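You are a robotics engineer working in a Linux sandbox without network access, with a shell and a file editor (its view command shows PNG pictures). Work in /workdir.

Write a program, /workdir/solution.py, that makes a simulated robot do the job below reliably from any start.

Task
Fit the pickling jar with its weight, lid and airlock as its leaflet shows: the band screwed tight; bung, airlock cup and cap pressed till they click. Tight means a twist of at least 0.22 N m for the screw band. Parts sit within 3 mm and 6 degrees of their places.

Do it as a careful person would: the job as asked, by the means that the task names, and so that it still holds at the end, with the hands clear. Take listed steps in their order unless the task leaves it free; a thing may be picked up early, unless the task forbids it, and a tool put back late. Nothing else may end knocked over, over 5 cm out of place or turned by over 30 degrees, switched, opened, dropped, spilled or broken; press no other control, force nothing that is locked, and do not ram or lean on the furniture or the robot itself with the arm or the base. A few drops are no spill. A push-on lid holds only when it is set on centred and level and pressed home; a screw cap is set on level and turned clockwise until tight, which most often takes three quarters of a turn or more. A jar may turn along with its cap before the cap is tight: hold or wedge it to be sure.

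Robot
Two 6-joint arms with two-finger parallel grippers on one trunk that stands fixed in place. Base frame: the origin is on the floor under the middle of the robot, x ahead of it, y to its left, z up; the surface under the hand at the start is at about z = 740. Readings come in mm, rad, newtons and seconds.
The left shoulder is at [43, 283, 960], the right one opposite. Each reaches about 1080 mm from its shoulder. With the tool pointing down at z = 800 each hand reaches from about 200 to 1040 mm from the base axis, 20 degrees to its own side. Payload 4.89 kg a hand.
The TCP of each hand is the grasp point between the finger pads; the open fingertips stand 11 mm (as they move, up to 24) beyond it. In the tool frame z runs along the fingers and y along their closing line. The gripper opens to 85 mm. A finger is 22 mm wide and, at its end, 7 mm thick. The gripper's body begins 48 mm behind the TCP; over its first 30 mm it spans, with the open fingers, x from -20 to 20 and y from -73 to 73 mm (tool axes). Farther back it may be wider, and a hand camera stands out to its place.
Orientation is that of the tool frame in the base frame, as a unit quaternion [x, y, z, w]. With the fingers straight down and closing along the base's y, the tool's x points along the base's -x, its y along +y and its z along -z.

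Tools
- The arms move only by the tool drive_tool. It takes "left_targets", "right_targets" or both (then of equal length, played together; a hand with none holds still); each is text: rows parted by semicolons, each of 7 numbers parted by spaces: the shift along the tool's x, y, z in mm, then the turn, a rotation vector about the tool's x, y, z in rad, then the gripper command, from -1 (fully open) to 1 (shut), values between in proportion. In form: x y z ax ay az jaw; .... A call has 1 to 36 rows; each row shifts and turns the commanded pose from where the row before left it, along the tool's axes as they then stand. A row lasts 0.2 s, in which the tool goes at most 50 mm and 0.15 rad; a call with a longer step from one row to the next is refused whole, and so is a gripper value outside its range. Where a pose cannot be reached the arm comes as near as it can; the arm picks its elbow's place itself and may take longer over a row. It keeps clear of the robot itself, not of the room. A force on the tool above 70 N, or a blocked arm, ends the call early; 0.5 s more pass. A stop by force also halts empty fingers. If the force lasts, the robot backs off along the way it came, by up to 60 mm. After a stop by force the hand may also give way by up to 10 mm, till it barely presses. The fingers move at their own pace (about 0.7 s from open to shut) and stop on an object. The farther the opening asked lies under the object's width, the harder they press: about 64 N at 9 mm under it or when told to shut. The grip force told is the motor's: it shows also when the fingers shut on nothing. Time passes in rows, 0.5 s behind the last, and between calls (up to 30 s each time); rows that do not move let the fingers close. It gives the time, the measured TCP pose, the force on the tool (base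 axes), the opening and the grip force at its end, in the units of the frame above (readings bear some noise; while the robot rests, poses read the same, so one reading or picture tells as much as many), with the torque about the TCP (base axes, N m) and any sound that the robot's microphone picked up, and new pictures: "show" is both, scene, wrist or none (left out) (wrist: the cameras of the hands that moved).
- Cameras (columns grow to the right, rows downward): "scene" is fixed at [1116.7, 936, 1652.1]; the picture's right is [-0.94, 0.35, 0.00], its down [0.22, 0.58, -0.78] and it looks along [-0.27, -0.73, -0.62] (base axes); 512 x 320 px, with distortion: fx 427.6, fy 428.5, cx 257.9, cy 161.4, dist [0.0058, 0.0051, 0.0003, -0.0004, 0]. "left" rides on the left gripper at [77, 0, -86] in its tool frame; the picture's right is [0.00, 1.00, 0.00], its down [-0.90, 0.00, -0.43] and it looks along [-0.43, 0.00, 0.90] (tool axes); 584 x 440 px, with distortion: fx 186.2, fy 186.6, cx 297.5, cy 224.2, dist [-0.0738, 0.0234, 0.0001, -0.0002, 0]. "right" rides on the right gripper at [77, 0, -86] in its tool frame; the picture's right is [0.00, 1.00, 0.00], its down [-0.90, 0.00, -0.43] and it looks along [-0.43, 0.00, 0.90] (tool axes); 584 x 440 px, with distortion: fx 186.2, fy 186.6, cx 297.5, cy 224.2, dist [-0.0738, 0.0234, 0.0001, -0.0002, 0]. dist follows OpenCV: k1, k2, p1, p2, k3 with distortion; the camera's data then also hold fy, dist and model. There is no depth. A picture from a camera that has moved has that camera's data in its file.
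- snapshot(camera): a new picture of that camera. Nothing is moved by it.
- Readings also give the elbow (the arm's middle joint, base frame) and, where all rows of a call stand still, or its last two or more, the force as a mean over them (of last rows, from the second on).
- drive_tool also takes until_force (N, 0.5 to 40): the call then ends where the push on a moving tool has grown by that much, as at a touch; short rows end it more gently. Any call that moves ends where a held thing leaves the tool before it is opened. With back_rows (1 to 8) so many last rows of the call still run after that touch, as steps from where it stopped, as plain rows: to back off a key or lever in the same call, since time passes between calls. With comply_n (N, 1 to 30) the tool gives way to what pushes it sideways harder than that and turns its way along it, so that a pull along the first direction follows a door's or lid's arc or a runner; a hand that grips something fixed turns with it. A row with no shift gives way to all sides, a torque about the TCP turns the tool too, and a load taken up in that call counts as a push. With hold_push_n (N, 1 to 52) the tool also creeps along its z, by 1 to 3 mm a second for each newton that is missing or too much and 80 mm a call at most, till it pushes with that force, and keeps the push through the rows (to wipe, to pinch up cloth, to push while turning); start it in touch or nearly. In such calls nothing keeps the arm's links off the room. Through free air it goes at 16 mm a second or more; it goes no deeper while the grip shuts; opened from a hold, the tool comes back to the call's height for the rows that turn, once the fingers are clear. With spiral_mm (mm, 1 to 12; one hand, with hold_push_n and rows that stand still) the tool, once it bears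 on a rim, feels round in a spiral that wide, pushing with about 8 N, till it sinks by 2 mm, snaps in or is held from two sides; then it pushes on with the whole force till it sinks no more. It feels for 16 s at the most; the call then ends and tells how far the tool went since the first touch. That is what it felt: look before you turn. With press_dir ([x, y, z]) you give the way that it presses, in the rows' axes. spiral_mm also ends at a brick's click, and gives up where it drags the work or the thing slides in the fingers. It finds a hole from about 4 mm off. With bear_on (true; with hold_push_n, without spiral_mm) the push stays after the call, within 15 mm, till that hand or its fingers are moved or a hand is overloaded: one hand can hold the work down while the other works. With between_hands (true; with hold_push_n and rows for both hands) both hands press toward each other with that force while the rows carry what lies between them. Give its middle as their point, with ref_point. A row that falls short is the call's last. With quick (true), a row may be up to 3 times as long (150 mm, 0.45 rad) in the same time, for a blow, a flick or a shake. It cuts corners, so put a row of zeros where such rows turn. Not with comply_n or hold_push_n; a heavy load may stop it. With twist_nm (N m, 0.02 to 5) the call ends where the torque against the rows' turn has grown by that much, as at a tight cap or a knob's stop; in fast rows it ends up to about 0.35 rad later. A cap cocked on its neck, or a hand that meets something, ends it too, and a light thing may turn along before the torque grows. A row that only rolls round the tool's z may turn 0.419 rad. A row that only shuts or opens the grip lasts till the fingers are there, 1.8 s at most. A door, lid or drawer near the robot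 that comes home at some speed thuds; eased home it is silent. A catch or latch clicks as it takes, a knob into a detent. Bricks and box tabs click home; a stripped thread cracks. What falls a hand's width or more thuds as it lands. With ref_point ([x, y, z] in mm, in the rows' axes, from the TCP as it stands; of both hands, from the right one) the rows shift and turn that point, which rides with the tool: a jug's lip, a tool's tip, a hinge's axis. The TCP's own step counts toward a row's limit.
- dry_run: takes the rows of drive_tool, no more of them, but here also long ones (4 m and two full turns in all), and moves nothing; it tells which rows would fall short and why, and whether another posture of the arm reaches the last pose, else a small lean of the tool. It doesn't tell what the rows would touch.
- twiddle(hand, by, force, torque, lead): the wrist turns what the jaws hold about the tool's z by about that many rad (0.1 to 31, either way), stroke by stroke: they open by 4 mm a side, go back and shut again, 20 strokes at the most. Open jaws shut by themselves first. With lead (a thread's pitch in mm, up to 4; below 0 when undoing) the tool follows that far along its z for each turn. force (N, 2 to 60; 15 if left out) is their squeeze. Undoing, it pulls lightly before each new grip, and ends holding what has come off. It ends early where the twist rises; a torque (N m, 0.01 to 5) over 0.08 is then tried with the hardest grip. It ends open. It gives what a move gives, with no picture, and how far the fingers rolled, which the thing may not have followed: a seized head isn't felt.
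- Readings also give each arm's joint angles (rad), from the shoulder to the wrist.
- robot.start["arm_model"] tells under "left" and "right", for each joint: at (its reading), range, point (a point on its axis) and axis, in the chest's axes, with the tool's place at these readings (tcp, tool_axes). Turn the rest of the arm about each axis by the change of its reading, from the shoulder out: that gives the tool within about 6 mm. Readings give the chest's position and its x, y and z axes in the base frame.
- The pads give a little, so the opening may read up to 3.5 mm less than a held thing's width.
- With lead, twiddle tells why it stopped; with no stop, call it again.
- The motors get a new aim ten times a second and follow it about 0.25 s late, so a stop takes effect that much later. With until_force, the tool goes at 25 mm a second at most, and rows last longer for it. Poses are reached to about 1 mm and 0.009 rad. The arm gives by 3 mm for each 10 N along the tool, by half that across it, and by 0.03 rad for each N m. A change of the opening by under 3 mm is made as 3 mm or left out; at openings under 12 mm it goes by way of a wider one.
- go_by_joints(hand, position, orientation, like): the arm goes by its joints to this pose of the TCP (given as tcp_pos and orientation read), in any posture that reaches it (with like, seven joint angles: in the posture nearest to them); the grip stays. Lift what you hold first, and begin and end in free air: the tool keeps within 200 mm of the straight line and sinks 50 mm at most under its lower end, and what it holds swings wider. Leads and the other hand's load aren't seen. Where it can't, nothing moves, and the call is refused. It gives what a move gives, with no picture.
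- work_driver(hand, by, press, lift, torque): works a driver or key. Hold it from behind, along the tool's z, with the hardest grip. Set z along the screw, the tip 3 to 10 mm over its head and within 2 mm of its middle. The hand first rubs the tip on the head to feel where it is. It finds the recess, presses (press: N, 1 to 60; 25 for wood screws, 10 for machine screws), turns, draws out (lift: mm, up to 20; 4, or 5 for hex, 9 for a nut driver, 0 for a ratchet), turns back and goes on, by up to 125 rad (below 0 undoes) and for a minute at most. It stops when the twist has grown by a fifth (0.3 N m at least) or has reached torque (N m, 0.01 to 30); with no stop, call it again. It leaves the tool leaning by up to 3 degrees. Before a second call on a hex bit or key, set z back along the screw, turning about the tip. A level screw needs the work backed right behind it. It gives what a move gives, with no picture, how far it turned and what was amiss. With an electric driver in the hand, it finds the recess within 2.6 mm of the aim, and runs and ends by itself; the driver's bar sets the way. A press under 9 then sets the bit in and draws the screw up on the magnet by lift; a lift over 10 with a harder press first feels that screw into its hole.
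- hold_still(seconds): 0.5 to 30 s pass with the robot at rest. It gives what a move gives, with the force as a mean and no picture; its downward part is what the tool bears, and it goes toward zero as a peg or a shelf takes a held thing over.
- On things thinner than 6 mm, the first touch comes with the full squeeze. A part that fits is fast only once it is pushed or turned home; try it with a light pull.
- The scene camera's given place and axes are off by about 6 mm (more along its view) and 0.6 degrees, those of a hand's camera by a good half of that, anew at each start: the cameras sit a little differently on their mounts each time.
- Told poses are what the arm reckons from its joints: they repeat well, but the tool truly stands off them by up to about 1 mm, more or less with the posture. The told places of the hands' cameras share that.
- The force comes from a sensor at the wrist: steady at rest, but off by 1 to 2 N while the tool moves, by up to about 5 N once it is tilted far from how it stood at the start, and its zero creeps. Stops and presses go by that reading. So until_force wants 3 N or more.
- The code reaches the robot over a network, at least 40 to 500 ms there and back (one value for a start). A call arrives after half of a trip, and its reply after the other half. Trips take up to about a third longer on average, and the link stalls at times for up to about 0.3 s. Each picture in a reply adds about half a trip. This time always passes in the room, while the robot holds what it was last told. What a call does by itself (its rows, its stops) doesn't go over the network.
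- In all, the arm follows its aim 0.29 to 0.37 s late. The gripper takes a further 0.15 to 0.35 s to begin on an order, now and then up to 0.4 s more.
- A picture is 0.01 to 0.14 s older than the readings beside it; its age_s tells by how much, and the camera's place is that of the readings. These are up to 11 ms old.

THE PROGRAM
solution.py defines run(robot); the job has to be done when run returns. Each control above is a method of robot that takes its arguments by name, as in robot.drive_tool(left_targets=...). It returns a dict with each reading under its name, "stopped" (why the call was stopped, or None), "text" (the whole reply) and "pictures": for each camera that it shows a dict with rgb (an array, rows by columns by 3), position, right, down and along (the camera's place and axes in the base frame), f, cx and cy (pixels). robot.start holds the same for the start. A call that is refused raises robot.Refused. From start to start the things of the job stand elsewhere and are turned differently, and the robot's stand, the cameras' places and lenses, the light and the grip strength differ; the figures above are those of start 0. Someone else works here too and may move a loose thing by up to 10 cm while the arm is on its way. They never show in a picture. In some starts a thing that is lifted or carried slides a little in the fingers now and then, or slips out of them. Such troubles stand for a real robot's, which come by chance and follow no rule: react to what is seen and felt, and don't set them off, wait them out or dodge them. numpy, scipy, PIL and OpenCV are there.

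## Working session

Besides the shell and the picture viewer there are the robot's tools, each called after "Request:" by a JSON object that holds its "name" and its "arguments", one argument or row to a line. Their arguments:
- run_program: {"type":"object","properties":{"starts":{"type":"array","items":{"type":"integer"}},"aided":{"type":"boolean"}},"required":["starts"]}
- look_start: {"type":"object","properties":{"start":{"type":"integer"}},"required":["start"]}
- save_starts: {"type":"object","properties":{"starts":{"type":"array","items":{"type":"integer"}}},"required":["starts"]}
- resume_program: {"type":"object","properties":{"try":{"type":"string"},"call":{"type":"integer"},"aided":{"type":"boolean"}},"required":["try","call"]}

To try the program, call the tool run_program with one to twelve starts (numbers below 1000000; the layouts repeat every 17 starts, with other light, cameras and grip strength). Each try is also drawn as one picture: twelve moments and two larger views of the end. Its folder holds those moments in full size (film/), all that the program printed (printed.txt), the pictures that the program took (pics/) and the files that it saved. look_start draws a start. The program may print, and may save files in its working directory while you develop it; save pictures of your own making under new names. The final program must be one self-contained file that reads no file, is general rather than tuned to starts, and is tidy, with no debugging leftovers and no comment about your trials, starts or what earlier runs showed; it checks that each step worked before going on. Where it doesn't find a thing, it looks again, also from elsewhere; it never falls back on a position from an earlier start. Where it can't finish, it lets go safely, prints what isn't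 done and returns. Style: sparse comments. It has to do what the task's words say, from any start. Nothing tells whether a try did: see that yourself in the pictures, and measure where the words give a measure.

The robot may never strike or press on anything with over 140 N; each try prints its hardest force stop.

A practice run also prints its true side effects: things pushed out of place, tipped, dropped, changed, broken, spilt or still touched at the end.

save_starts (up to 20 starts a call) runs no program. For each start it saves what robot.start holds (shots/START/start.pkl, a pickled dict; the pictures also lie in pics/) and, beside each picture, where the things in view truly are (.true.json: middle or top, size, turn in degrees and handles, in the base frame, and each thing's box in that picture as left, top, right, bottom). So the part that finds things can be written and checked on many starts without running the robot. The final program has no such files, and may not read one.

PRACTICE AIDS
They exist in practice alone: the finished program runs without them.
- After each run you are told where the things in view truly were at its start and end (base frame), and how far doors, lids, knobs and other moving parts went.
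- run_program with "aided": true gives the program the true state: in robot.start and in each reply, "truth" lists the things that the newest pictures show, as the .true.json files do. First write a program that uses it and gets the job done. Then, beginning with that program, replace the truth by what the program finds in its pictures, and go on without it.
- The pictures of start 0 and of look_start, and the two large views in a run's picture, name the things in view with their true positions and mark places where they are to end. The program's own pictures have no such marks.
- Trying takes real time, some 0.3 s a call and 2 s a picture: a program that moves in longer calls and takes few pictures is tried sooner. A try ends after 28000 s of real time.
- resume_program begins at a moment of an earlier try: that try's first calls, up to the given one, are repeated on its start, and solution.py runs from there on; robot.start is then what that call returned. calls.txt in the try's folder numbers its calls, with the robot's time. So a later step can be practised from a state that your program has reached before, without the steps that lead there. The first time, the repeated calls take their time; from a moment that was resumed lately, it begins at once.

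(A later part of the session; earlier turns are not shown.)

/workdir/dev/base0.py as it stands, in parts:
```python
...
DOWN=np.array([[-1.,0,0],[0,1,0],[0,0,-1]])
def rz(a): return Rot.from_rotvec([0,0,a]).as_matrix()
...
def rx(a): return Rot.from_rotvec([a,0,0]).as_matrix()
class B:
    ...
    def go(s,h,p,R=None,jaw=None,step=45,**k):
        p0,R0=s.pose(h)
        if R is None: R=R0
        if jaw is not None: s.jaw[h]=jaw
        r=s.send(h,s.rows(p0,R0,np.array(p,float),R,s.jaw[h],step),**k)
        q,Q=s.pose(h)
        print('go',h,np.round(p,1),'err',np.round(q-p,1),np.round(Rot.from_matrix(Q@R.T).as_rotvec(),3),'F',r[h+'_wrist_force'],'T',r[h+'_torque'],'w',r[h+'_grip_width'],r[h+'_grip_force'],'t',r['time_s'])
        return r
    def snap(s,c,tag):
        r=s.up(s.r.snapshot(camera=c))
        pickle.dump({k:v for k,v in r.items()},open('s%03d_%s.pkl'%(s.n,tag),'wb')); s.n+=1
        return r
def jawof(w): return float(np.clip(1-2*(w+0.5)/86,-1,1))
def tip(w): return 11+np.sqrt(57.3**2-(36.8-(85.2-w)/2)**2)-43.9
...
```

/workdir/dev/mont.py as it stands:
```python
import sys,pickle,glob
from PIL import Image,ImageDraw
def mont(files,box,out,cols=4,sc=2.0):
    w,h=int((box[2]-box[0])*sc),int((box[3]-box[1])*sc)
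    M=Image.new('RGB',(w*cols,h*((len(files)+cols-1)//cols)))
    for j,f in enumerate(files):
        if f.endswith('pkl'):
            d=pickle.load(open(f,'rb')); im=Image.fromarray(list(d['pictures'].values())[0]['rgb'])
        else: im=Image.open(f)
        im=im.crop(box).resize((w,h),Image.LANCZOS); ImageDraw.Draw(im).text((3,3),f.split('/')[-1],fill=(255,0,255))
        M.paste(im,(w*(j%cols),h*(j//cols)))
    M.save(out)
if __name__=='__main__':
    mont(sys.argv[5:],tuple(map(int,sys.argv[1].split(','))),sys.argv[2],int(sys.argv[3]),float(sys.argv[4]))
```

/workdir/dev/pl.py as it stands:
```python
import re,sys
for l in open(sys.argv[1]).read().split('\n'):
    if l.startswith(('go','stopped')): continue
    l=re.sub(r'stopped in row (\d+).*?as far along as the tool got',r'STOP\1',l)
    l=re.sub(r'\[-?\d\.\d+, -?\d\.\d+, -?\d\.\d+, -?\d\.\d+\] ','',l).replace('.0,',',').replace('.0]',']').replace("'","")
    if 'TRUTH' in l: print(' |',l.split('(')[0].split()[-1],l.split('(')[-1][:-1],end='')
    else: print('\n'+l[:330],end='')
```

Request:
{"name": "resume_program", "arguments": {
  "try": "009_start6",
  "call": 221,
  "aided": true
}}

```text
start 6: the program ran to its end; ended at 328 s after 161 calls; force stops 0; side effects: none; picture: runs/010_start6/film.png
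truly, at the start (base frame, mm): pickling jar middle [651.0, -41.0, 807.0], turned 64.0 degrees; pickle follower middle [789.0, -157.0, 766.0], turned 9.0 degrees; stone weight middle [693.0, -246.0, 759.0], turned 90.0 degrees; pickling lid middle [673.0, -183.0, 756.0], turned 90.0 degrees; airlock bell middle [674.0, 152.0, 766.0], turned -53.0 degrees; screw band middle [767.0, -277.0, 754.0], turned 0.0 degrees; rubber bung middle [735.0, 160.0, 756.0], turned -15.0 degrees; airlock cup middle [628.0, 234.0, 779.0], turned 48.0 degrees; airlock cap middle [796.0, 204.0, 752.0], turned 17.0 degrees; pickling leaflet middle [464.0, -67.0, 873.0], turned 90.0 degrees; jar lid tray middle [720.0, -230.0, 746.0], turned 90.0 degrees; airlock tray middle [723.0, 169.0, 751.0], turned 94.0 degrees
truly, at the end (base frame, mm): pickling jar middle [652.0, -40.0, 807.0], turned 58.0 degrees; pickle follower middle [740.0, -220.0, 766.0], turned 9.0 degrees; stone weight middle [652.0, -41.0, 845.0], turned 84.0 degrees; pickling lid middle [652.0, -40.0, 879.0], turned 83.0 degrees; airlock bell middle [652.0, -40.0, 925.0], turned -56.0 degrees; screw band middle [652.0, -40.0, 872.0], turned -51.0 degrees; rubber bung middle [652.0, -40.0, 890.0], turned -19.0 degrees; airlock cup middle [652.0, -40.0, 916.0], turned 45.0 degrees; airlock cap middle [652.0, -40.0, 948.0], turned 17.0 degrees; pickling leaflet middle [464.0, -67.0, 873.0], turned 90.0 degrees; jar lid tray middle [720.0, -230.0, 746.0], turned 90.0 degrees; airlock tray middle [723.0, 169.0, 751.0], turned 94.0 degrees; green t-shirt middle [641.0, -512.0, 772.0], its own corners (two of the hem, then the upper outer ends) [[645.0, -591.0, 741.0], [637.0, -519.0, 741.0], [739.0, -463.0, 741.0], [564.0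, -567.0, 741.0]], the middle of its top edge [663.0, -428.0, 745.0], 21% lying open
9, 0.7, 11.4] T [-0.05, 0.01, -0.01] None {}
   TRUTH airlock cap ([652.0, -40.0, 949.0], 0, 17.0, [942.0, 955.0])
down 2 {} 314.6 [652.4, -40.7, 979.2] [0.0, 1.0, -0.001, 0.004] w 0.0 41.1 F [0.1, -0.2, 15.4] T [-0.03, 0.06, -0.01] None {}
   TRUTH airlock cap ([652.0, -40.0, 949.0], 0, 17.0, [942.0, 955.0])
down 2 {} 315.9 [652.3, -40.6, 979.1] [0.0, 1.0, -0.001, 0.005] w 0.0 40.7 F [0.2, 0.0, 19.0] T [-0.09, 0.05, -0.01] None {}
   TRUTH airlock cap ([652.0, -40.0, 949.0], 0, 17.0, [942.0, 955.0])
down 2 {} 317.1 [652.1, -41.0, 978.1] [0.0, 1.0, -0.001, 0.004] w 0.0 41.2 F [-1.0, -0.1, 21.2] T [-0.02, 0.15, -0.01] None {'heard': 'snap'}
   TRUTH airlock cap ([652.0, -40.0, 948.0], 0, 17.0, [941.0, 954.0])
down 2 {} 318.4 [652.3, -40.9, 978.0] [0.0, 1.0, -0.002, 0.004] w 0.0 41.4 F [-1.5, 0.6, 24.7] T [-0.06, 0.26, -0.01] None {}
   TRUTH airlock cap ([652.0, -40.0, 948.0], 0, 17.0, [941.0, 954.0])
down 2 {} 319.6 [652.1, -41.1, 978.0] [0.0, 1.0, -0.002, 0.005] w 0.0 40.7 F [-1.1, 1.1, 27.0] T [-0.09, 0.16, -0.01] None {}
   TRUTH airlock cap ([652.0, -41.0, 948.0], 0, 17.0, [941.0, 954.0])
down 2 {} 320.8 [652.0, -41.0, 978.0] [0.0, 1.0, -0.003, 0.006] w 0.0 40.5 F [-1.0, 0.6, 30.4] T [-0.05, 0.21, -0.01] None {}
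   TRUTH airlock cap ([652.0, -40.0, 948.0], 0, 17.0, [941.0, 954.0])
down 2 {} 322.1 [652.3, -40.9, 977.9] [0.0, 1.0, -0.003, 0.005] w 0.0 40.9 F [-1.8, 0.4, 34.4] T [-0.13, 0.31, -0.01] None {}
   TRUTH airlock cap ([652.0, -40.0, 947.0], 0, 17.0, [941.0, 954.0])
down 2 {} 323.3 [652.2, -41.1, 977.9] [0.0, 1.0, -0.003, 0.006] w 0.0 41.2 F [-2.2, 1.4, 38.3] T [-0.09, 0.23, -0.01] None {}
   TRUTH airlock cap ([652.0, -41.0, 947.0], 0, 17.0, [941.0, 954.0])
down 2 {} 324.6 [652.5, -41.0, 977.8] [0.0, 1.0, -0.003, 0.006] w 0.0 40.8 F [-3.0, 0.7, 41.7] T [-0.06, 0.32, -0.01] None {}
   TRUTH airlock cap ([652.0, -41.0, 947.0], 0, 17.0, [941.0, 954.0])
down 2 {} 325.8 [652.4, -41.2, 977.8] [0.0, 1.0, -0.003, 0.007] w 0.0 41.3 F [-2.4, 2.5, 45.8] T [-0.06, 0.36, -0.01] None {}
   TRUTH airlock cap ([652.0, -41.0, 947.0], 0, 17.0, [941.0, 954.0])
down -50 {} 327.7 [651.9, -40.6, 1003.5] [0.0, 1.0, 0.001, 0.002] w 0.0 41.3 F [0.4, 0.4, -0.2] T [-0.08, 0.05, -0.03] None {}
   TRUTH airlock cap ([652.0, -40.0, 948.0], 0, 17.0, [941.0, 954.0])
   TRUTH airlock bell ([652.0, -40.0, 925.0], 0, -56.0, [904.0, 945.0])
   TRUTH airlock cup ([652.0, -40.0, 916.0], 0, 45.0, [883.0, 949.0])
   TRUTH rubber bung ([652.0, -40.0, 890.0], 0, -19.0, [880.0, 901.0])
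```

```bash
cd /workdir/runs/010_start6; python3 ../../dev/pl.py printed.txt | sed 's/T \[[^]]*\]//; s/None {}//' ; tail -1 calls.txt
```

```text
 | bung [652, -41, 890], 0, -18, [880, 901]
grip 31.0 208.1 [627.7, 234.3, 805.1] w 33.1 18.2 F [-0.3, 0.4, 0.5]   | cup [628, 234, 975], 1, 47, [941, 1008] | cup [651, -40, 941], 0, 47, [907, 974]
down 3 {} 214.9 [651.9, -40.7, 963.6] w 33.1 18.2 F [0.8, 0.4, -0.2]   | cup [652, -40, 937], 0, 47, [904, 970]
down 3 {} 216.3 [651.9, -40.5, 960.6] w 33.1 18.6 F [1.2, 0.4, -0.2]   | cup [652, -40, 934], 0, 47, [901, 967]
down 3 {} 218.0 [651.8, -40.6, 958] w 33.1 18.4 F [0.7, 0.5, -0.3]   | cup [652, -40, 932], 0, 47, [898, 965]
down 3 {} 219.4 [651.6, -40.4, 954.6] w 33.1 18.4 F [0.6, 0.4, 0.2]   | cup [652, -40, 928], 0, 47, [895, 961]
down 3 {} 220.9 [651.8, -40.7, 951.5] w 33.1 18.3 F [0.4, 0, 0.1]   | cup [652, -40, 925], 0, 47, [892, 958]
down 3 {} 222.3 [651.9, -40.2, 948.2] w 33.1 18.1 F [0.6, 0.3, 0.1]   | cup [652, -41, 922], 0, 47, [889, 955]
down 3 {} 223.8 [651.5, -40.7, 945.6] w 33.1 18.2 F [1.1, 0.1, -0.2]   | cup [651, -41, 919], 0, 47, [886, 952]
grip 29.0 224.8 [651.5, -40.8, 945.6] w 33.1 18.1 F [0.9, 0.2, -0.3]  
grip 27.0 226.4 [651.5, -40.8, 945.5] w 33.1 29.3 F [1.2, 0.1, -0.3]  
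grip 25.0 227.4 [651.5, -40.8, 945.5] w 33.1 29.5 F [1.2, -0.4, 0.1]  
down 2 {} 228.5 [652.4, -40, 943.8] w 33.1 29.3 F [0.7, 0.7, -0.2]   | cup [652, -40, 917], 0, 47, [884, 951]
down 2 {} 229.7 [652.2, -40.3, 943.6] w 33.1 29.5 F [0.4, 1, 3.4]   | cup [652, -40, 917], 0, 47, [884, 950]
down 2 {} 231.0 [652.3, -40.4, 943.6] w 33.1 30.1 F [0, 0.6, 7.5]   | cup [652, -40, 917], 0, 47, [884, 950]
down 2 {} 232.2 [652.6, -40.5, 943.5] w 33.1 28.8 F [-0.3, 1.3, 11.2]   | cup [652, -41, 917], 0, 47, [884, 950]
down 2 {} 233.5 [652.4, -40.3, 943.5] w 33.1 29.4 F [0.8, 0.3, 14.8]   | cup [652, -40, 917], 0, 47, [884, 950]
down 2 {} 234.7 [652.6, -40.5, 943.4] w 33.1 30.0 F [-1.4, 2, 18.6]   | cup [652, -41, 917], 0, 47, [884, 950]
down 2 {} 235.9 [652.5, -40.4, 943.4] w 33.1 29.5 F [-0.1, 0.9, 20.9]   | cup [652, -40, 917], 0, 47, [884, 950]
down 2 {} 237.2 [652.5, -40.4, 943.3] w 33.1 29.6 F [-1.1, 1, 24.2]   | cup [652, -40, 917], 0, 47, [884, 950]
down 2 {} 238.4 [652.5, -40.5, 943.2] w 33.1 29.9 F [-1.2, 1.1, 27.7]   | cup [652, -41, 917], 0, 47, [884, 950]
down 2 {} 239.7 [652.6, -40.6, 943.1] w 33.1 29.2 F [-1.8, 2, 31.9]   | cup [653, -41, 917], 0, 47, [884, 950]
down 2 {} 241.0 [653, -40.9, 942.5] w 33.1 29.8 F [-2, 2.3, 34.3]   | cup [653, -41, 917], 1, 47, [883, 950]
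down 2 {} 242.2 [653.4, -40.5, 934.7] w 32.9 29.6 F [-1.2, 0.9, 25.3]  None {heard: snap} | cup [653, -41, 916], 0, 45, [883, 949]
down 2 {} 243.5 [653.4, -40.7, 934.7] w 32.9 29.5 F [-1, 2.7, 27.5]   | cup [653, -41, 916], 0, 45, [883, 949]
down 2 {} 244.7 [653.4, -40.8, 934.6] w 32.9 29.1 F [-1.7, 3.2, 31.6]   | cup [653, -41, 916], 0, 45, [883, 949]
down 2 {} 246.1 [653.1, -40.9, 929.1] w 32.9 29.4 F [0.1, -0.9, 24.5]   | cup [653, -41, 916], 0, 45, [883, 949]
down 2 {} 247.4 [653.1, -41.1, 929.1] w 32.9 28.9 F [-0.3, 2.5, 27.2]   | cup [653, -41, 916], 0, 45, [883, 949]
down -13.6 {} 248.6 [653, -40.7, 929.3] w 32.9 29.2 F [1.1, -0.5, 2.6]   | cup [652, -41, 916], 0, 45, [883, 949]
grip 45.0 250.1 [652.2, -39.9, 927.2] w 44.9 0.1 F [0.4, 0.4, 0.3]   | cup [652, -40, 916], 0, 45, [883, 949] | cup [652, -40, 916], 0, 45, [883, 949] | bung [652, -40, 890], 0, -19, [880, 901]
grip 21.0 264.4 [672.8, 151.9, 804.6] w 24.0 19.2 F [0.3, 0, -0.8]   | bell [673, 152, 1002], 0, -53, [981, 1022] | bell [652, -40, 980], 0, -53, [959, 1001]
down 50 {until_force: 4} 276.4 [651.4, -40.5, 973.3] w 24.0 19.1 F [0.7, 0.2, 1.1]  STOP25 {} | bell [652, -40, 935], 0, -53, [915, 956]
grip 33.0 278.3 [651.4, -40.6, 973.3] w 33.1 0.1 F [0.5, 0.2, -0.1]   | bell [652, -40, 925], 0, -56, [904, 945] | bell [652, -40, 925], 0, -56, [904, 945]
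grip 37.0 289.2 [796, 204.3, 772.1] w 40.0 18.8 F [0.3, -0.1, -0.1]   | cap [796, 204, 1001], 0, 17, [994, 1007] | cap [652, -41, 966], 0, 17, [960, 973]
down 25 {until_force: 4} 299.6 [651.8, -40.9, 973.9] w 40.0 18.9 F [1.1, -0.1, -0.6]  STOP15 {} | cap [652, -41, 954], 0, 17, [948, 961]
grip 50.0 301.1 [651.7, -40.9, 974.1] w 49.9 0.1 F [1, -0.1, -0.1]   | cap [652, -40, 949], 0, 17, [942, 955] | cap [652, -40, 949], 0, 17, [942, 955]
grip -1.0 304.2 [652.4, -40.6, 999.6] w 0.0 40.8 F [0.2, 0.1, -0.9]  
down 35 {until_force: 4} 309.6 [652.4, -40.6, 979.6] w 0.0 40.9 F [0, -0.1, 1.1]  STOP24 {} | cap [652, -40, 949], 0, 17, [942, 955]
down 2 {} 310.9 [652.5, -40.7, 979.5] w 0.0 40.7 F [-0.3, 0.2, 3.9]   | cap [652, -40, 949], 0, 17, [942, 955]
down 2 {} 312.1 [652.2, -40.5, 979.4] w 0.0 40.9 F [-0.1, -0.1, 7.8]   | cap [652, -40, 949], 0, 17, [942, 955]
down 2 {} 313.4 [652.6, -40.8, 979.3] w 0.0 41.2 F [-0.9, 0.7, 11.4]   | cap [652, -40, 949], 0, 17, [942, 955]
down 2 {} 314.6 [652.4, -40.7, 979.2] w 0.0 41.1 F [0.1, -0.2, 15.4]   | cap [652, -40, 949], 0, 17, [942, 955]
down 2 {} 315.9 [652.3, -40.6, 979.1] w 0.0 40.7 F [0.2, 0, 19]   | cap [652, -40, 949], 0, 17, [942, 955]
down 2 {} 317.1 [652.1, -41, 978.1] w 0.0 41.2 F [-1, -0.1, 21.2]  None {heard: snap} | cap [652, -40, 948], 0, 17, [941, 954]
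down 2 {} 318.4 [652.3, -40.9, 978] w 0.0 41.4 F [-1.5, 0.6, 24.7]   | cap [652, -40, 948], 0, 17, [941, 954]
down 2 {} 319.6 [652.1, -41.1, 978] w 0.0 40.7 F [-1.1, 1.1, 27]   | cap [652, -41, 948], 0, 17, [941, 954]
down 2 {} 320.8 [652, -41, 978] w 0.0 40.5 F [-1, 0.6, 30.4]   | cap [652, -40, 948], 0, 17, [941, 954]
down 2 {} 322.1 [652.3, -40.9, 977.9] w 0.0 40.9 F [-1.8, 0.4, 34.4]   | cap [652, -40, 947], 0, 17, [941, 954]
down 2 {} 323.3 [652.2, -41.1, 977.9] w 0.0 41.2 F [-2.2, 1.4, 38.3]   | cap [652, -41, 947], 0, 17, [941, 954]
down 2 {} 324.6 [652.5, -41, 977.8] w 0.0 40.8 F [-3, 0.7, 41.7]   | cap [652, -41, 947], 0, 17, [941, 954]
down 2 {} 325.8 [652.4, -41.2, 977.8] w 0.0 41.3 F [-2.4, 2.5, 45.8]   | cap [652, -41, 947], 0, 17, [941, 954]
down -50 {} 327.7 [651.9, -40.6, 1003.5] w 0.0 41.3 F [0.4, 0.4, -0.2]   | cap [652, -40, 948], 0, 17, [941, 954] | bell [652, -40, 925], 0, -56, [904, 945] | cup [652, -40, 916], 0, 45, [883, 949] | bung [652, -40, 890], 0, -19, [880, 901]
382 327.8 s snapshot
```

```bash
cd /workdir
cat dev/base0.py > solution.py; cat >> solution.py <<'E'
def run(robot):
    b=B(robot)
    b.go('left',[800,350,1000],DOWN)
    b.go('right',[800,-60,850],DOWN,jaw=jawof(30))
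    R=rx(-1.15)@rz(-np.pi/2)@DOWN
    for y,z in((130,1000),(60,1030)):
        r=b.go('left',[800,y,z],R); b.snap('left','hand'); pickle.dump(b.last,open('st%d.pkl'%b.n,'wb'))
    b.go('left',[800,130,1000],R)
    b.go('right',[800,-60,850],DOWN@rz(-np.pi/2)); b.snap('left','hand'); pickle.dump(b.last,open('st%d.pkl'%b.n,'wb'))
    b.go('right',[800,-60,850],DOWN)
    b.go('right',[800,-60,850],DOWN@rz(np.pi/2)); b.snap('left','hand'); pickle.dump(b.last,open('st%d.pkl'%b.n,'wb'))
    b.go('right',[800,-60,930],DOWN@rz(np.pi/2)); b.snap('left','hand'); pickle.dump(b.last,open('st%d.pkl'%b.n,'wb'))
    b.go('right',[800,-60,930],DOWN); b.snap('left','hand'); pickle.dump(b.last,open('st%d.pkl'%b.n,'wb'))
    b.go('left',[800,130,1150],R); b.snap('left','hand'); pickle.dump(b.last,open('st%d.pkl'%b.n,'wb'))
    b.snap('scene','hand'); pickle.dump(b.last,open('st%d.pkl'%b.n,'wb'))
E
```

```text
(no output)
```

Request:
{"name": "run_program", "arguments": {
  "starts": [2],
  "aided": true
}}

```text
start 2: the program ran to its end; ended at 28 s after 19 calls; force stops 0; side effects: none; picture: runs/011_start2/film.png
truly, at the start (base frame, mm): pickling jar middle [606.0, -75.0, 807.0], turned 173.0 degrees; pickle follower middle [693.0, -214.0, 766.0], turned 23.0 degrees; stone weight middle [685.0, -428.0, 753.0], turned -109.0 degrees; pickling lid middle [623.0, -233.0, 756.0], turned 90.0 degrees; airlock bell middle [592.0, 115.0, 766.0], turned -47.0 degrees; screw band middle [717.0, -327.0, 754.0], turned 0.0 degrees; rubber bung middle [658.0, 87.0, 756.0], turned -88.0 degrees; airlock cup middle [635.0, 179.0, 763.0], turned -1.0 degrees; airlock cap middle [754.0, 250.0, 746.0], turned 171.0 degrees; jar lid tray middle [670.0, -280.0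, 746.0], turned 90.0 degrees; green t-shirt middle [591.0, -562.0, 772.0], its own corners (two of the hem, then the upper outer ends) [[595.0, -641.0, 741.0], [587.0, -569.0, 741.0], [689.0, -513.0, 741.0], [514.0, -617.0, 741.0]], the middle of its top edge [613.0, -478.0, 745.0], 21% lying open; airlock tray middle [658.0, 105.0, 751.0], turned 96.0 degrees; pickling leaflet middle [414.0, -51.0, 873.0], turned 87.0 degrees
truly, at the end (base frame, mm): pickling jar middle [606.0, -75.0, 807.0], turned 173.0 degrees; pickle follower middle [693.0, -214.0, 766.0], turned 23.0 degrees; stone weight middle [685.0, -428.0, 753.0], turned -109.0 degrees; pickling lid middle [623.0, -233.0, 756.0], turned 90.0 degrees; airlock bell middle [592.0, 115.0, 766.0], turned -47.0 degrees; screw band middle [717.0, -327.0, 754.0], turned 0.0 degrees; rubber bung middle [658.0, 87.0, 756.0], turned -88.0 degrees; airlock cup middle [635.0, 179.0, 763.0], turned -1.0 degrees; airlock cap middle [754.0, 250.0, 746.0], turned 171.0 degrees; airlock tray middle [658.0, 105.0, 751.0], turned 96.0 degrees; jar lid tray middle [670.0, -280.0, 746.0], turned 90.0 degrees; pickling leaflet middle [414.0, -51.0, 873.0], turned 87.0 degrees
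go left [ 800  350 1000] err [ 0.6 -0.3  0.2] [0.    0.004 0.   ] F [-0.1, -0.2, 0.3] T [0.01, 0.0, -0.01] w 85.1 0.1 t 1.7
go right [800 -60 850] err [ 0.2 -1.2  0.6] [0.004 0.002 0.   ] F [0.8, 0.0, 0.1] T [0.01, 0.11, 0.0] w 29.9 0.0 t 5.2
go left [ 800  130 1000] err [-0.5 -0.2  0.4] [-0.    -0.004  0.002] F [0.3, -0.8, 4.2] T [0.58, 0.07, -0.03] w 85.1 0.0 t 8.7
go left [ 800   60 1030] err [-0.5  0.3 -1. ] [ 0.001 -0.002 -0.006] F [0.0, -0.4, 3.6] T [0.48, 0.03, 0.01] w 85.1 0.0 t 9.9
go left [ 800  130 1000] err [-0.2  0.7  0.9] [0.002 0.003 0.005] F [0.8, -1.0, 4.5] T [0.63, 0.07, -0.07] w 85.1 0.0 t 11.3
go right [800 -60 850] err [ 0.2  0.  -0.7] [-0.004  0.001  0.   ] F [0.1, 0.0, 0.8] T [0.0, 0.01, 0.0] w 29.9 0.1 t 15.2
go right [800 -60 850] err [-0.1  0.   0.5] [-0.002  0.     0.   ] F [0.7, -1.1, -0.1] T [0.15, 0.09, -0.01] w 29.9 0.1 t 18.5
go right [800 -60 850] err [-0.6 -0.3  0.9] [ 0.003  0.    -0.003] F [-0.1, -0.4, 0.3] T [0.08, -0.01, 0.0] w 29.9 0.1 t 21.6
go right [800 -60 930] err [ 0.2  0.4 -0.3] [0.003 0.    0.003] F [0.5, 0.0, 0.3] T [0.02, 0.06, -0.01] w 29.9 0.0 t 22.9
go right [800 -60 930] err [ 0.6  0.3 -0.3] [-0.002 -0.006 -0.002] F [-0.4, -0.3, 0.2] T [0.04, -0.05, 0.0] w 29.9 0.0 t 26.1
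go left [ 800  130 1150] err [ 0.1  0.3 -0.1] [ 0.002  0.005 -0.003] F [1.1, -1.2, 3.7] T [0.55, 0.09, -0.12] w 85.1 0.0 t 27.8
```

```bash
cd /workdir && cat > dev/cam.py <<'E'
import numpy as np, cv2, pickle
def proj(p,X):
    Rm=np.array([p['right'],p['down'],p['along']]); q=(X-p['position'])@Rm.T
    x=q[...,0]/q[...,2]; y=q[...,1]/q[...,2]; r=x*x+y*y; k=p['dist']
    g=1+k[0]*r+k[1]*r*r
    return np.stack([p['f']*(x*g+2*k[2]*x*y+k[3]*(r+2*x*x))+p['cx'],p['fy']*(y*g+k[2]*(r+2*y*y)+2*k[3]*x*y)+p['cy']],-1)
def load(f): return list(pickle.load(open(f,'rb'))['pictures'].values())[0]
E
python3 - <<'E'
import sys; sys.path.insert(0,'dev')
from cam import *
out=[]
for i in (1,2,3,6):
    p=load(f'runs/011_start2/s00{i}_hand.pkl'); st=pickle.load(open(f'runs/011_start2/st{i+1}.pkl','rb')); t=np.array(st['right_tcp_pos'])
    s=2
    u,v=np.meshgrid(np.arange(-120,120,1/s),np.arange(330,-40,-1/s))
    X=t+np.stack([u,0*u,v],-1); m=proj(p,X).astype(np.float32)
    im=cv2.remap(p['rgb'],m[...,0],m[...,1],cv2.INTER_CUBIC); im=(255*(im/255.)**0.55).astype(np.uint8)
    for g in range(-100,120,20): cv2.line(im,((g+120)*s,0),((g+120)*s,8),(255,0,255)); cv2.putText(im,str(g),((g+120)*s-10,20),0,0.3,(255,0,255))
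    for g in range(-20,330,20):
        cv2.putText(im,str(g),(0,(330-g)*s),0,0.35,(255,0,255))
        for h in range(-100,120,20): cv2.circle(im,((h+120)*s,(330-g)*s),1,(0,255,0),-1)
    out.append(im); print(p['position']-t)
cv2.imwrite('v/p0.png',np.hstack(out)[...,::-1])
E
```

```text
[  0.3 230.9 143.9]
[ -1.1 300.5 116.8]
[-3.000e-01  3.007e+02  1.152e+02]
[ -0.4 299.8 186.1]
```

View /workdir/v/p0.png

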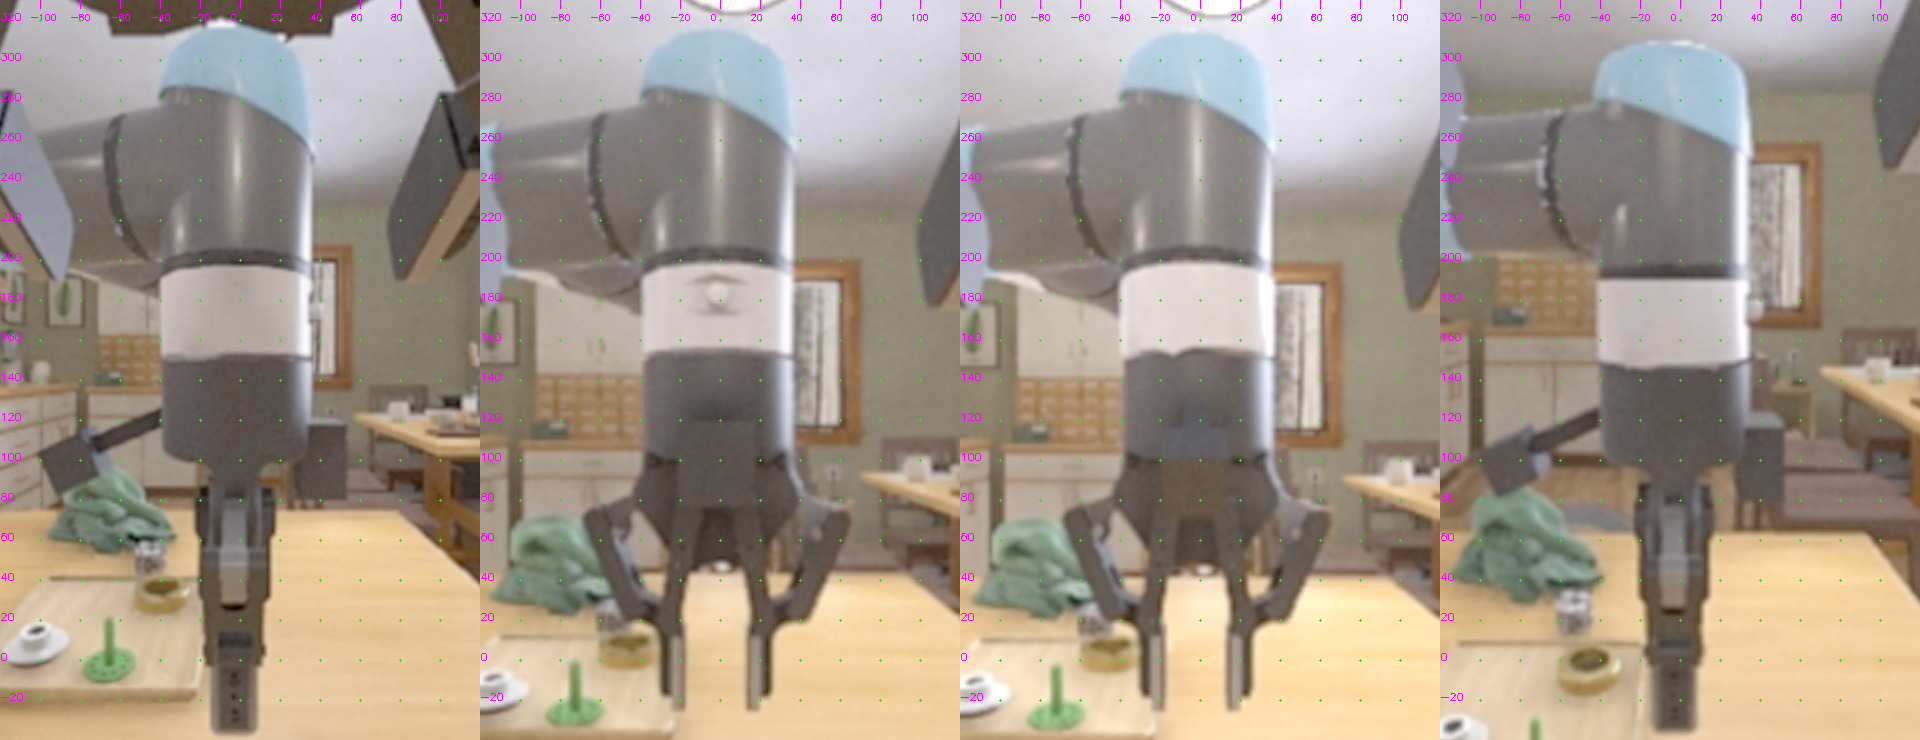

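```bash
mkdir -p /workdir/src && cd /workdir && cat > src/a_geom.py <<'E'
"""Fits the pickling jar: follower, weight, lid, band, bung, airlock cup, bell and cap.

Lengths are in mm and angles in rad; places are in the base frame unless a name says otherwise.
"""
from dataclasses import dataclass

import cv2
import numpy as np
from scipy import ndimage, optimize
from scipy.spatial.transform import Rotation

TABLE = 740.0
TRAY_FLOOR = TABLE + 6
UP = np.array([0.0, 0.0, 1.0])
DOWN = np.diag([-1.0, 1.0, -1.0])
FULL_OPENING = 85.2
CAMERA_AT = np.array([77.0, 0.0, -86.0])


class Trouble(Exception):
    """A step did not work."""


def unit(v):
    v = np.asarray(v, float)
    return v / np.maximum(np.linalg.norm(v, axis=-1, keepdims=True), 1e-9)


def rotation(vector):
    return Rotation.from_rotvec(vector).as_matrix()


def rotation_vector(matrix):
    return Rotation.from_matrix(matrix).as_rotvec()


def angle_between(a, b):
    return float(np.arccos(np.clip(unit(a) @ unit(b), -1, 1)))


def frame(place=(0, 0, 0), axes=np.eye(3)):
    pose = np.eye(4)
    pose[:3, :3], pose[:3, 3] = axes, place
    return pose


def shifted(pose, by):
    pose = np.array(pose, float)
    pose[..., :3, 3] += by
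    return pose


def carry(pose, points):
    return np.asarray(points, float) @ pose[:3, :3].T + pose[:3, 3]


def axis_frame(foot, axis):
    """A frame at foot whose z is axis."""
    axis = unit(axis)
    x = unit(np.cross([0, 1, 0] if abs(axis[1]) < 0.9 else [1, 0, 0], axis))
    return frame(foot, np.column_stack([x, np.cross(axis, x), axis]))


def tool_axes(yaw, lean=0.0):
    """Fingers down; a positive lean lowers the camera's side."""
    return rotation([0, 0, yaw]) @ rotation([0, -lean, 0]) @ DOWN


def fingertip(opening):
    """How far the fingertips stand beyond the TCP."""
    return np.sqrt(57.3 ** 2 - (36.8 - (FULL_OPENING - opening) / 2) ** 2) - 32.9


E
cat > src/c_kin.py <<'E'
class Arm:
    """Kinematics of one arm with its elbow up, for arrays of poses or joints."""

    def __init__(self, side, model, chest):
        at, axis = np.array(model["point"]), np.array(model["axis"])
        self.inward = 1 if side == "right" else -1
        self.base = np.asarray(chest) + at[0]
        across = axis[1]

        def length(a, b):
            return np.linalg.norm(np.cross(b - a, across))

        self.upper, self.fore, self.wrist = length(at[1], at[3]), length(at[3], at[4]), length(at[5], at[6]) / 2 ** 0.5
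        self.offset = (at[5] - at[0]) @ across
        self.hand = (np.array(model["tcp"]) - at[5]) @ np.array(model["tool_axes"])[2]
        limits = np.delete(np.array(model["range"]), 2, axis=0)
        self.low = np.maximum(limits[:, 0] + 0.12, [-9, -9, 0.22, -9, 0.3, -9])
        self.high = np.minimum(limits[:, 1] - 0.12, [9, 9, 9, 9, np.pi - 0.3, 9])

    def plane(self, first_joint):
        heading = self.inward * first_joint
        c, s, zero = np.cos(heading), np.sin(heading), np.zeros_like(heading)
        return np.stack([c, s, zero], -1), np.stack([-s, c, zero], -1)

    def joints(self, poses):
        """Joint angles for the poses, and whether each is within reach."""
        x, z = poses[..., :3, 0], poses[..., :3, 2]
        centre = poses[..., :3, 3] - self.hand * z - self.base
        radius = np.maximum(np.hypot(centre[..., 0], centre[..., 1]), 150)
        q1 = self.inward * (np.arctan2(centre[..., 1], centre[..., 0]) - np.arcsin(self.offset / radius))
        out, across = self.plane(q1)
        link = unit(np.cross(z, across))
        wrist = centre - self.wrist * link
        r, h = (wrist * out).sum(-1), wrist[..., 2]
        bend = (r * r + h * h - self.upper ** 2 - self.fore ** 2) / (2 * self.upper * self.fore)
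        q3 = np.arccos(np.clip(bend, -1, 1))
        q2 = np.arctan2(r, h) - np.arctan2(self.fore * np.sin(q3), self.upper + self.fore * np.cos(q3))
        q4 = q2 + q3 + np.arctan2(link[..., 2], (link * out).sum(-1))
        q5 = np.pi / 2 - self.inward * np.arcsin(np.clip((z * across).sum(-1), -1, 1))
        q6 = self.inward * np.arctan2((np.cross(link, -x) * z).sum(-1), (link * -x).sum(-1))
        q = np.stack([q1, q2, q3, q4, q5, q6], -1)
        return q, ((q > self.low) & (q < self.high)).all(-1)

    def chain(self, q):
        out, across = self.plane(q[..., 0])
        a, b = q[..., 1, None], q[..., 1, None] + q[..., 2, None]
        pitch, swing, roll = q[..., 3, None] - b, q[..., 4, None], self.inward * q[..., 5, None]
        elbow = self.base + self.upper * (np.sin(a) * out + np.cos(a) * UP)
        wrist = elbow + self.fore * (np.sin(b) * out + np.cos(b) * UP)
        link = np.cos(pitch) * out + np.sin(pitch) * UP
        z = np.sin(swing) * np.cross(across, link) + self.inward * np.cos(swing) * across
        x = -np.cos(roll) * link - np.sin(roll) * np.cross(z, link)
        poses = np.zeros(q.shape[:-1] + (4, 4))
        place = wrist + self.offset * across + self.wrist * link + self.hand * z
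        poses[..., :3, :] = np.stack([x, np.cross(z, x), z, place], -1)
        poses[..., 3, 3] = 1
        return poses, elbow, wrist, link, self.inward * across

    def poses(self, q):
        return self.chain(q)[0]

    def link_balls(self, q):
        """Centres and radii of balls that cover the arm up to the wrist."""
        _, elbow, wrist, link, inward = self.chain(q)
        balls = [(self.base + t * (elbow - self.base) + 138 * inward, 56) for t in np.arange(0.4, 1, 0.12)]
        balls += [(elbow + d * inward, 62) for d in (150, 95, 40, -10)]
        balls += [(elbow + t * (wrist - elbow) + 7 * inward, 54 - 12 * t) for t in np.arange(0.12, 1, 0.1)]
        balls += [(wrist + d * inward, 43) for d in (-20, 20, 60, 100)]
        balls += [(wrist + abs(self.offset) * inward + d * link, 43) for d in (-25, 15, 55)]
        return np.stack([c for c, _ in balls], -2), np.array([r for _, r in balls], float)


def gripper_balls(opening):
    """Balls (x, y, z, radius) in the tool frame that cover the gripper and its camera."""
    tip, half = fingertip(opening), opening / 2
    balls = [(0, 0, z, 41) for z in (-270, -235, -200, -165, -130)]
    balls += [(83, 0, -98, 21), (55, 0, -116, 14), (-42, 0, -90, 17), (-42, 0, -110, 17), (0, 0, -70, 24)]
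    for s in (-1, 1):
        balls += [(x, s * (half + 3.5), tip - 4, 4) for x in (-7.5, 0, 7.5)]
        balls += [(x, s * (half + 6), tip - z, 6.5) for x in (-5, 5) for z in (12, 23, 34)]
        balls += [(0, s * (half + 14), tip - 48, 16), (0, s * (half / 2 + 33), tip - 66, 20),
                  (0, s * (half / 5 + 46), tip - 90, 21), (0, s * 25, -82, 24)]
    return np.array(balls, float)


E
cat > dev/t_kin.py <<'E'
import pickle,re,glob
exec(open('src/a_geom.py').read()); exec(open('src/c_kin.py').read())
st=pickle.load(open('shots/2/start.pkl','rb'))
arms={s:Arm(s,st['arm_model'][s],st['chest position']) for s in('left','right')}
for s,a in arms.items(): print(vars(a))
R=[pickle.load(open(f,'rb')) for f in sorted(glob.glob('runs/011_start2/st*.pkl'))]+[pickle.load(open(f'shots/{i}/start.pkl','rb')) for i in range(3)]
for r in R:
    for s,a in arms.items():
        T=frame(r[s+'_tcp_pos'],Rotation.from_quat(r[s+'_orientation']).as_matrix())
        q,ok=a.joints(T); qq=np.delete(r[s+'_joint angles'],2)
        print(s,np.round(q-qq,3),ok,np.round((a.poses(qq)-T)[:3,3],1),np.abs(a.poses(q)-T).max().round(6))
E
python3 dev/t_kin.py
```

```text
{'inward': -1, 'base': array([ 59.9, 420. , 960.2]), 'upper': np.float64(425.0097427737621), 'fore': np.float64(391.933284959914), 'wrist': np.float64(100.00140655260805), 'offset': np.float64(-134.04225), 'hand': np.float64(242.05979999999997), 'low': array([-2.84706, -1.53806,  0.22   , -1.03192,  0.3    , -2.93433]), 'high': array([2.84706   , 1.83477   , 2.74234   , 4.64475   , 2.84159265,
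       2.93433   ])}
{'inward': 1, 'base': array([  59.9, -420. ,  960.2]), 'upper': np.float64(425.0152264749376), 'fore': np.float64(392.0015722264134), 'wrist': np.float64(99.91904103775092), 'offset': np.float64(133.98765000000003), 'hand': np.float64(242.03984), 'low': array([-2.84706, -1.53806,  0.22   , -1.03192,  0.3    , -2.93433]), 'high': array([2.84706   , 1.83477   , 2.74234   , 4.64475   , 2.84159265,
       2.93433   ])}
left [0.001 0.    0.    0.001 0.    0.001] True [0.1 0.5 0.4] 0.0
right [ 0.     0.    -0.     0.002 -0.001 -0.002] True [-0.1 -0.6  0.1] 0.0
left [-0.    -0.001  0.003  0.004 -0.002  0.003] True [ 0.2 -0.2 -0.2] 0.0
right [-0.     0.001 -0.002  0.     0.001  0.002] True [-0.8  0.4  0.2] 0.0
left [ 0.     0.001 -0.001 -0.001 -0.    -0.001] True [-0.2  0.2 -0.1] 0.0
right [ 0.     0.     0.001  0.001  0.    -0.002] True [ 0.  -0.1  0.4] 0.0
left [ 0.     0.001 -0.001 -0.001 -0.    -0.001] True [-0.2  0.2 -0.1] 0.0
right [0.    0.001 0.001 0.    0.001 0.001] True [0.3 0.1 0.9] 0.0
left [ 0.     0.002 -0.001 -0.002 -0.    -0.001] True [-0.1  0.   0.7] 0.0
right [-0.001  0.002 -0.001  0.    -0.001 -0.002] True [-0.6  0.6  1.3] 0.0
left [ 0.     0.001 -0.001 -0.002 -0.    -0.002] True [-0.   0.   0.6] 0.0
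right [ 0.     0.001 -0.001  0.001  0.     0.001] True [-0.4 -0.4 -0.1] 0.0
left [-0.001  0.002 -0.002 -0.004 -0.    -0.003] True [-0.6 -0.9  0.5] 0.0
right [ 0.001  0.002 -0.001  0.     0.    -0.   ] True [-0.1 -0.5  1.4] 0.0
left [-0.001  0.002 -0.002 -0.004 -0.    -0.003] True [-0.6 -0.9  0.5] 0.0
right [ 0.001  0.002 -0.001  0.     0.    -0.   ] True [-0.1 -0.5  1.4] 0.0
left [ 0.001 -0.001 -0.     0.001 -0.     0.001] True [-0.2  0.4 -0.4] 0.0
right [ 0.    -0.001  0.001  0.002 -0.     0.   ] True [-0.1 -0.1 -0.2] 0.0
left [-0.001  0.001  0.001 -0.001 -0.001 -0.001] True [ 0.2 -0.3  1. ] 0.0
right [ 0.001  0.001 -0.001  0.001 -0.     0.001] True [-0.5 -0.5 -0.1] 0.0
left [ 0.    -0.     0.001  0.001 -0.     0.   ] True [0.3 0.2 0.4] 0.0
right [-0.001  0.    -0.001  0.    -0.    -0.001] True [-0.4  0.4 -0.4] 0.0
```

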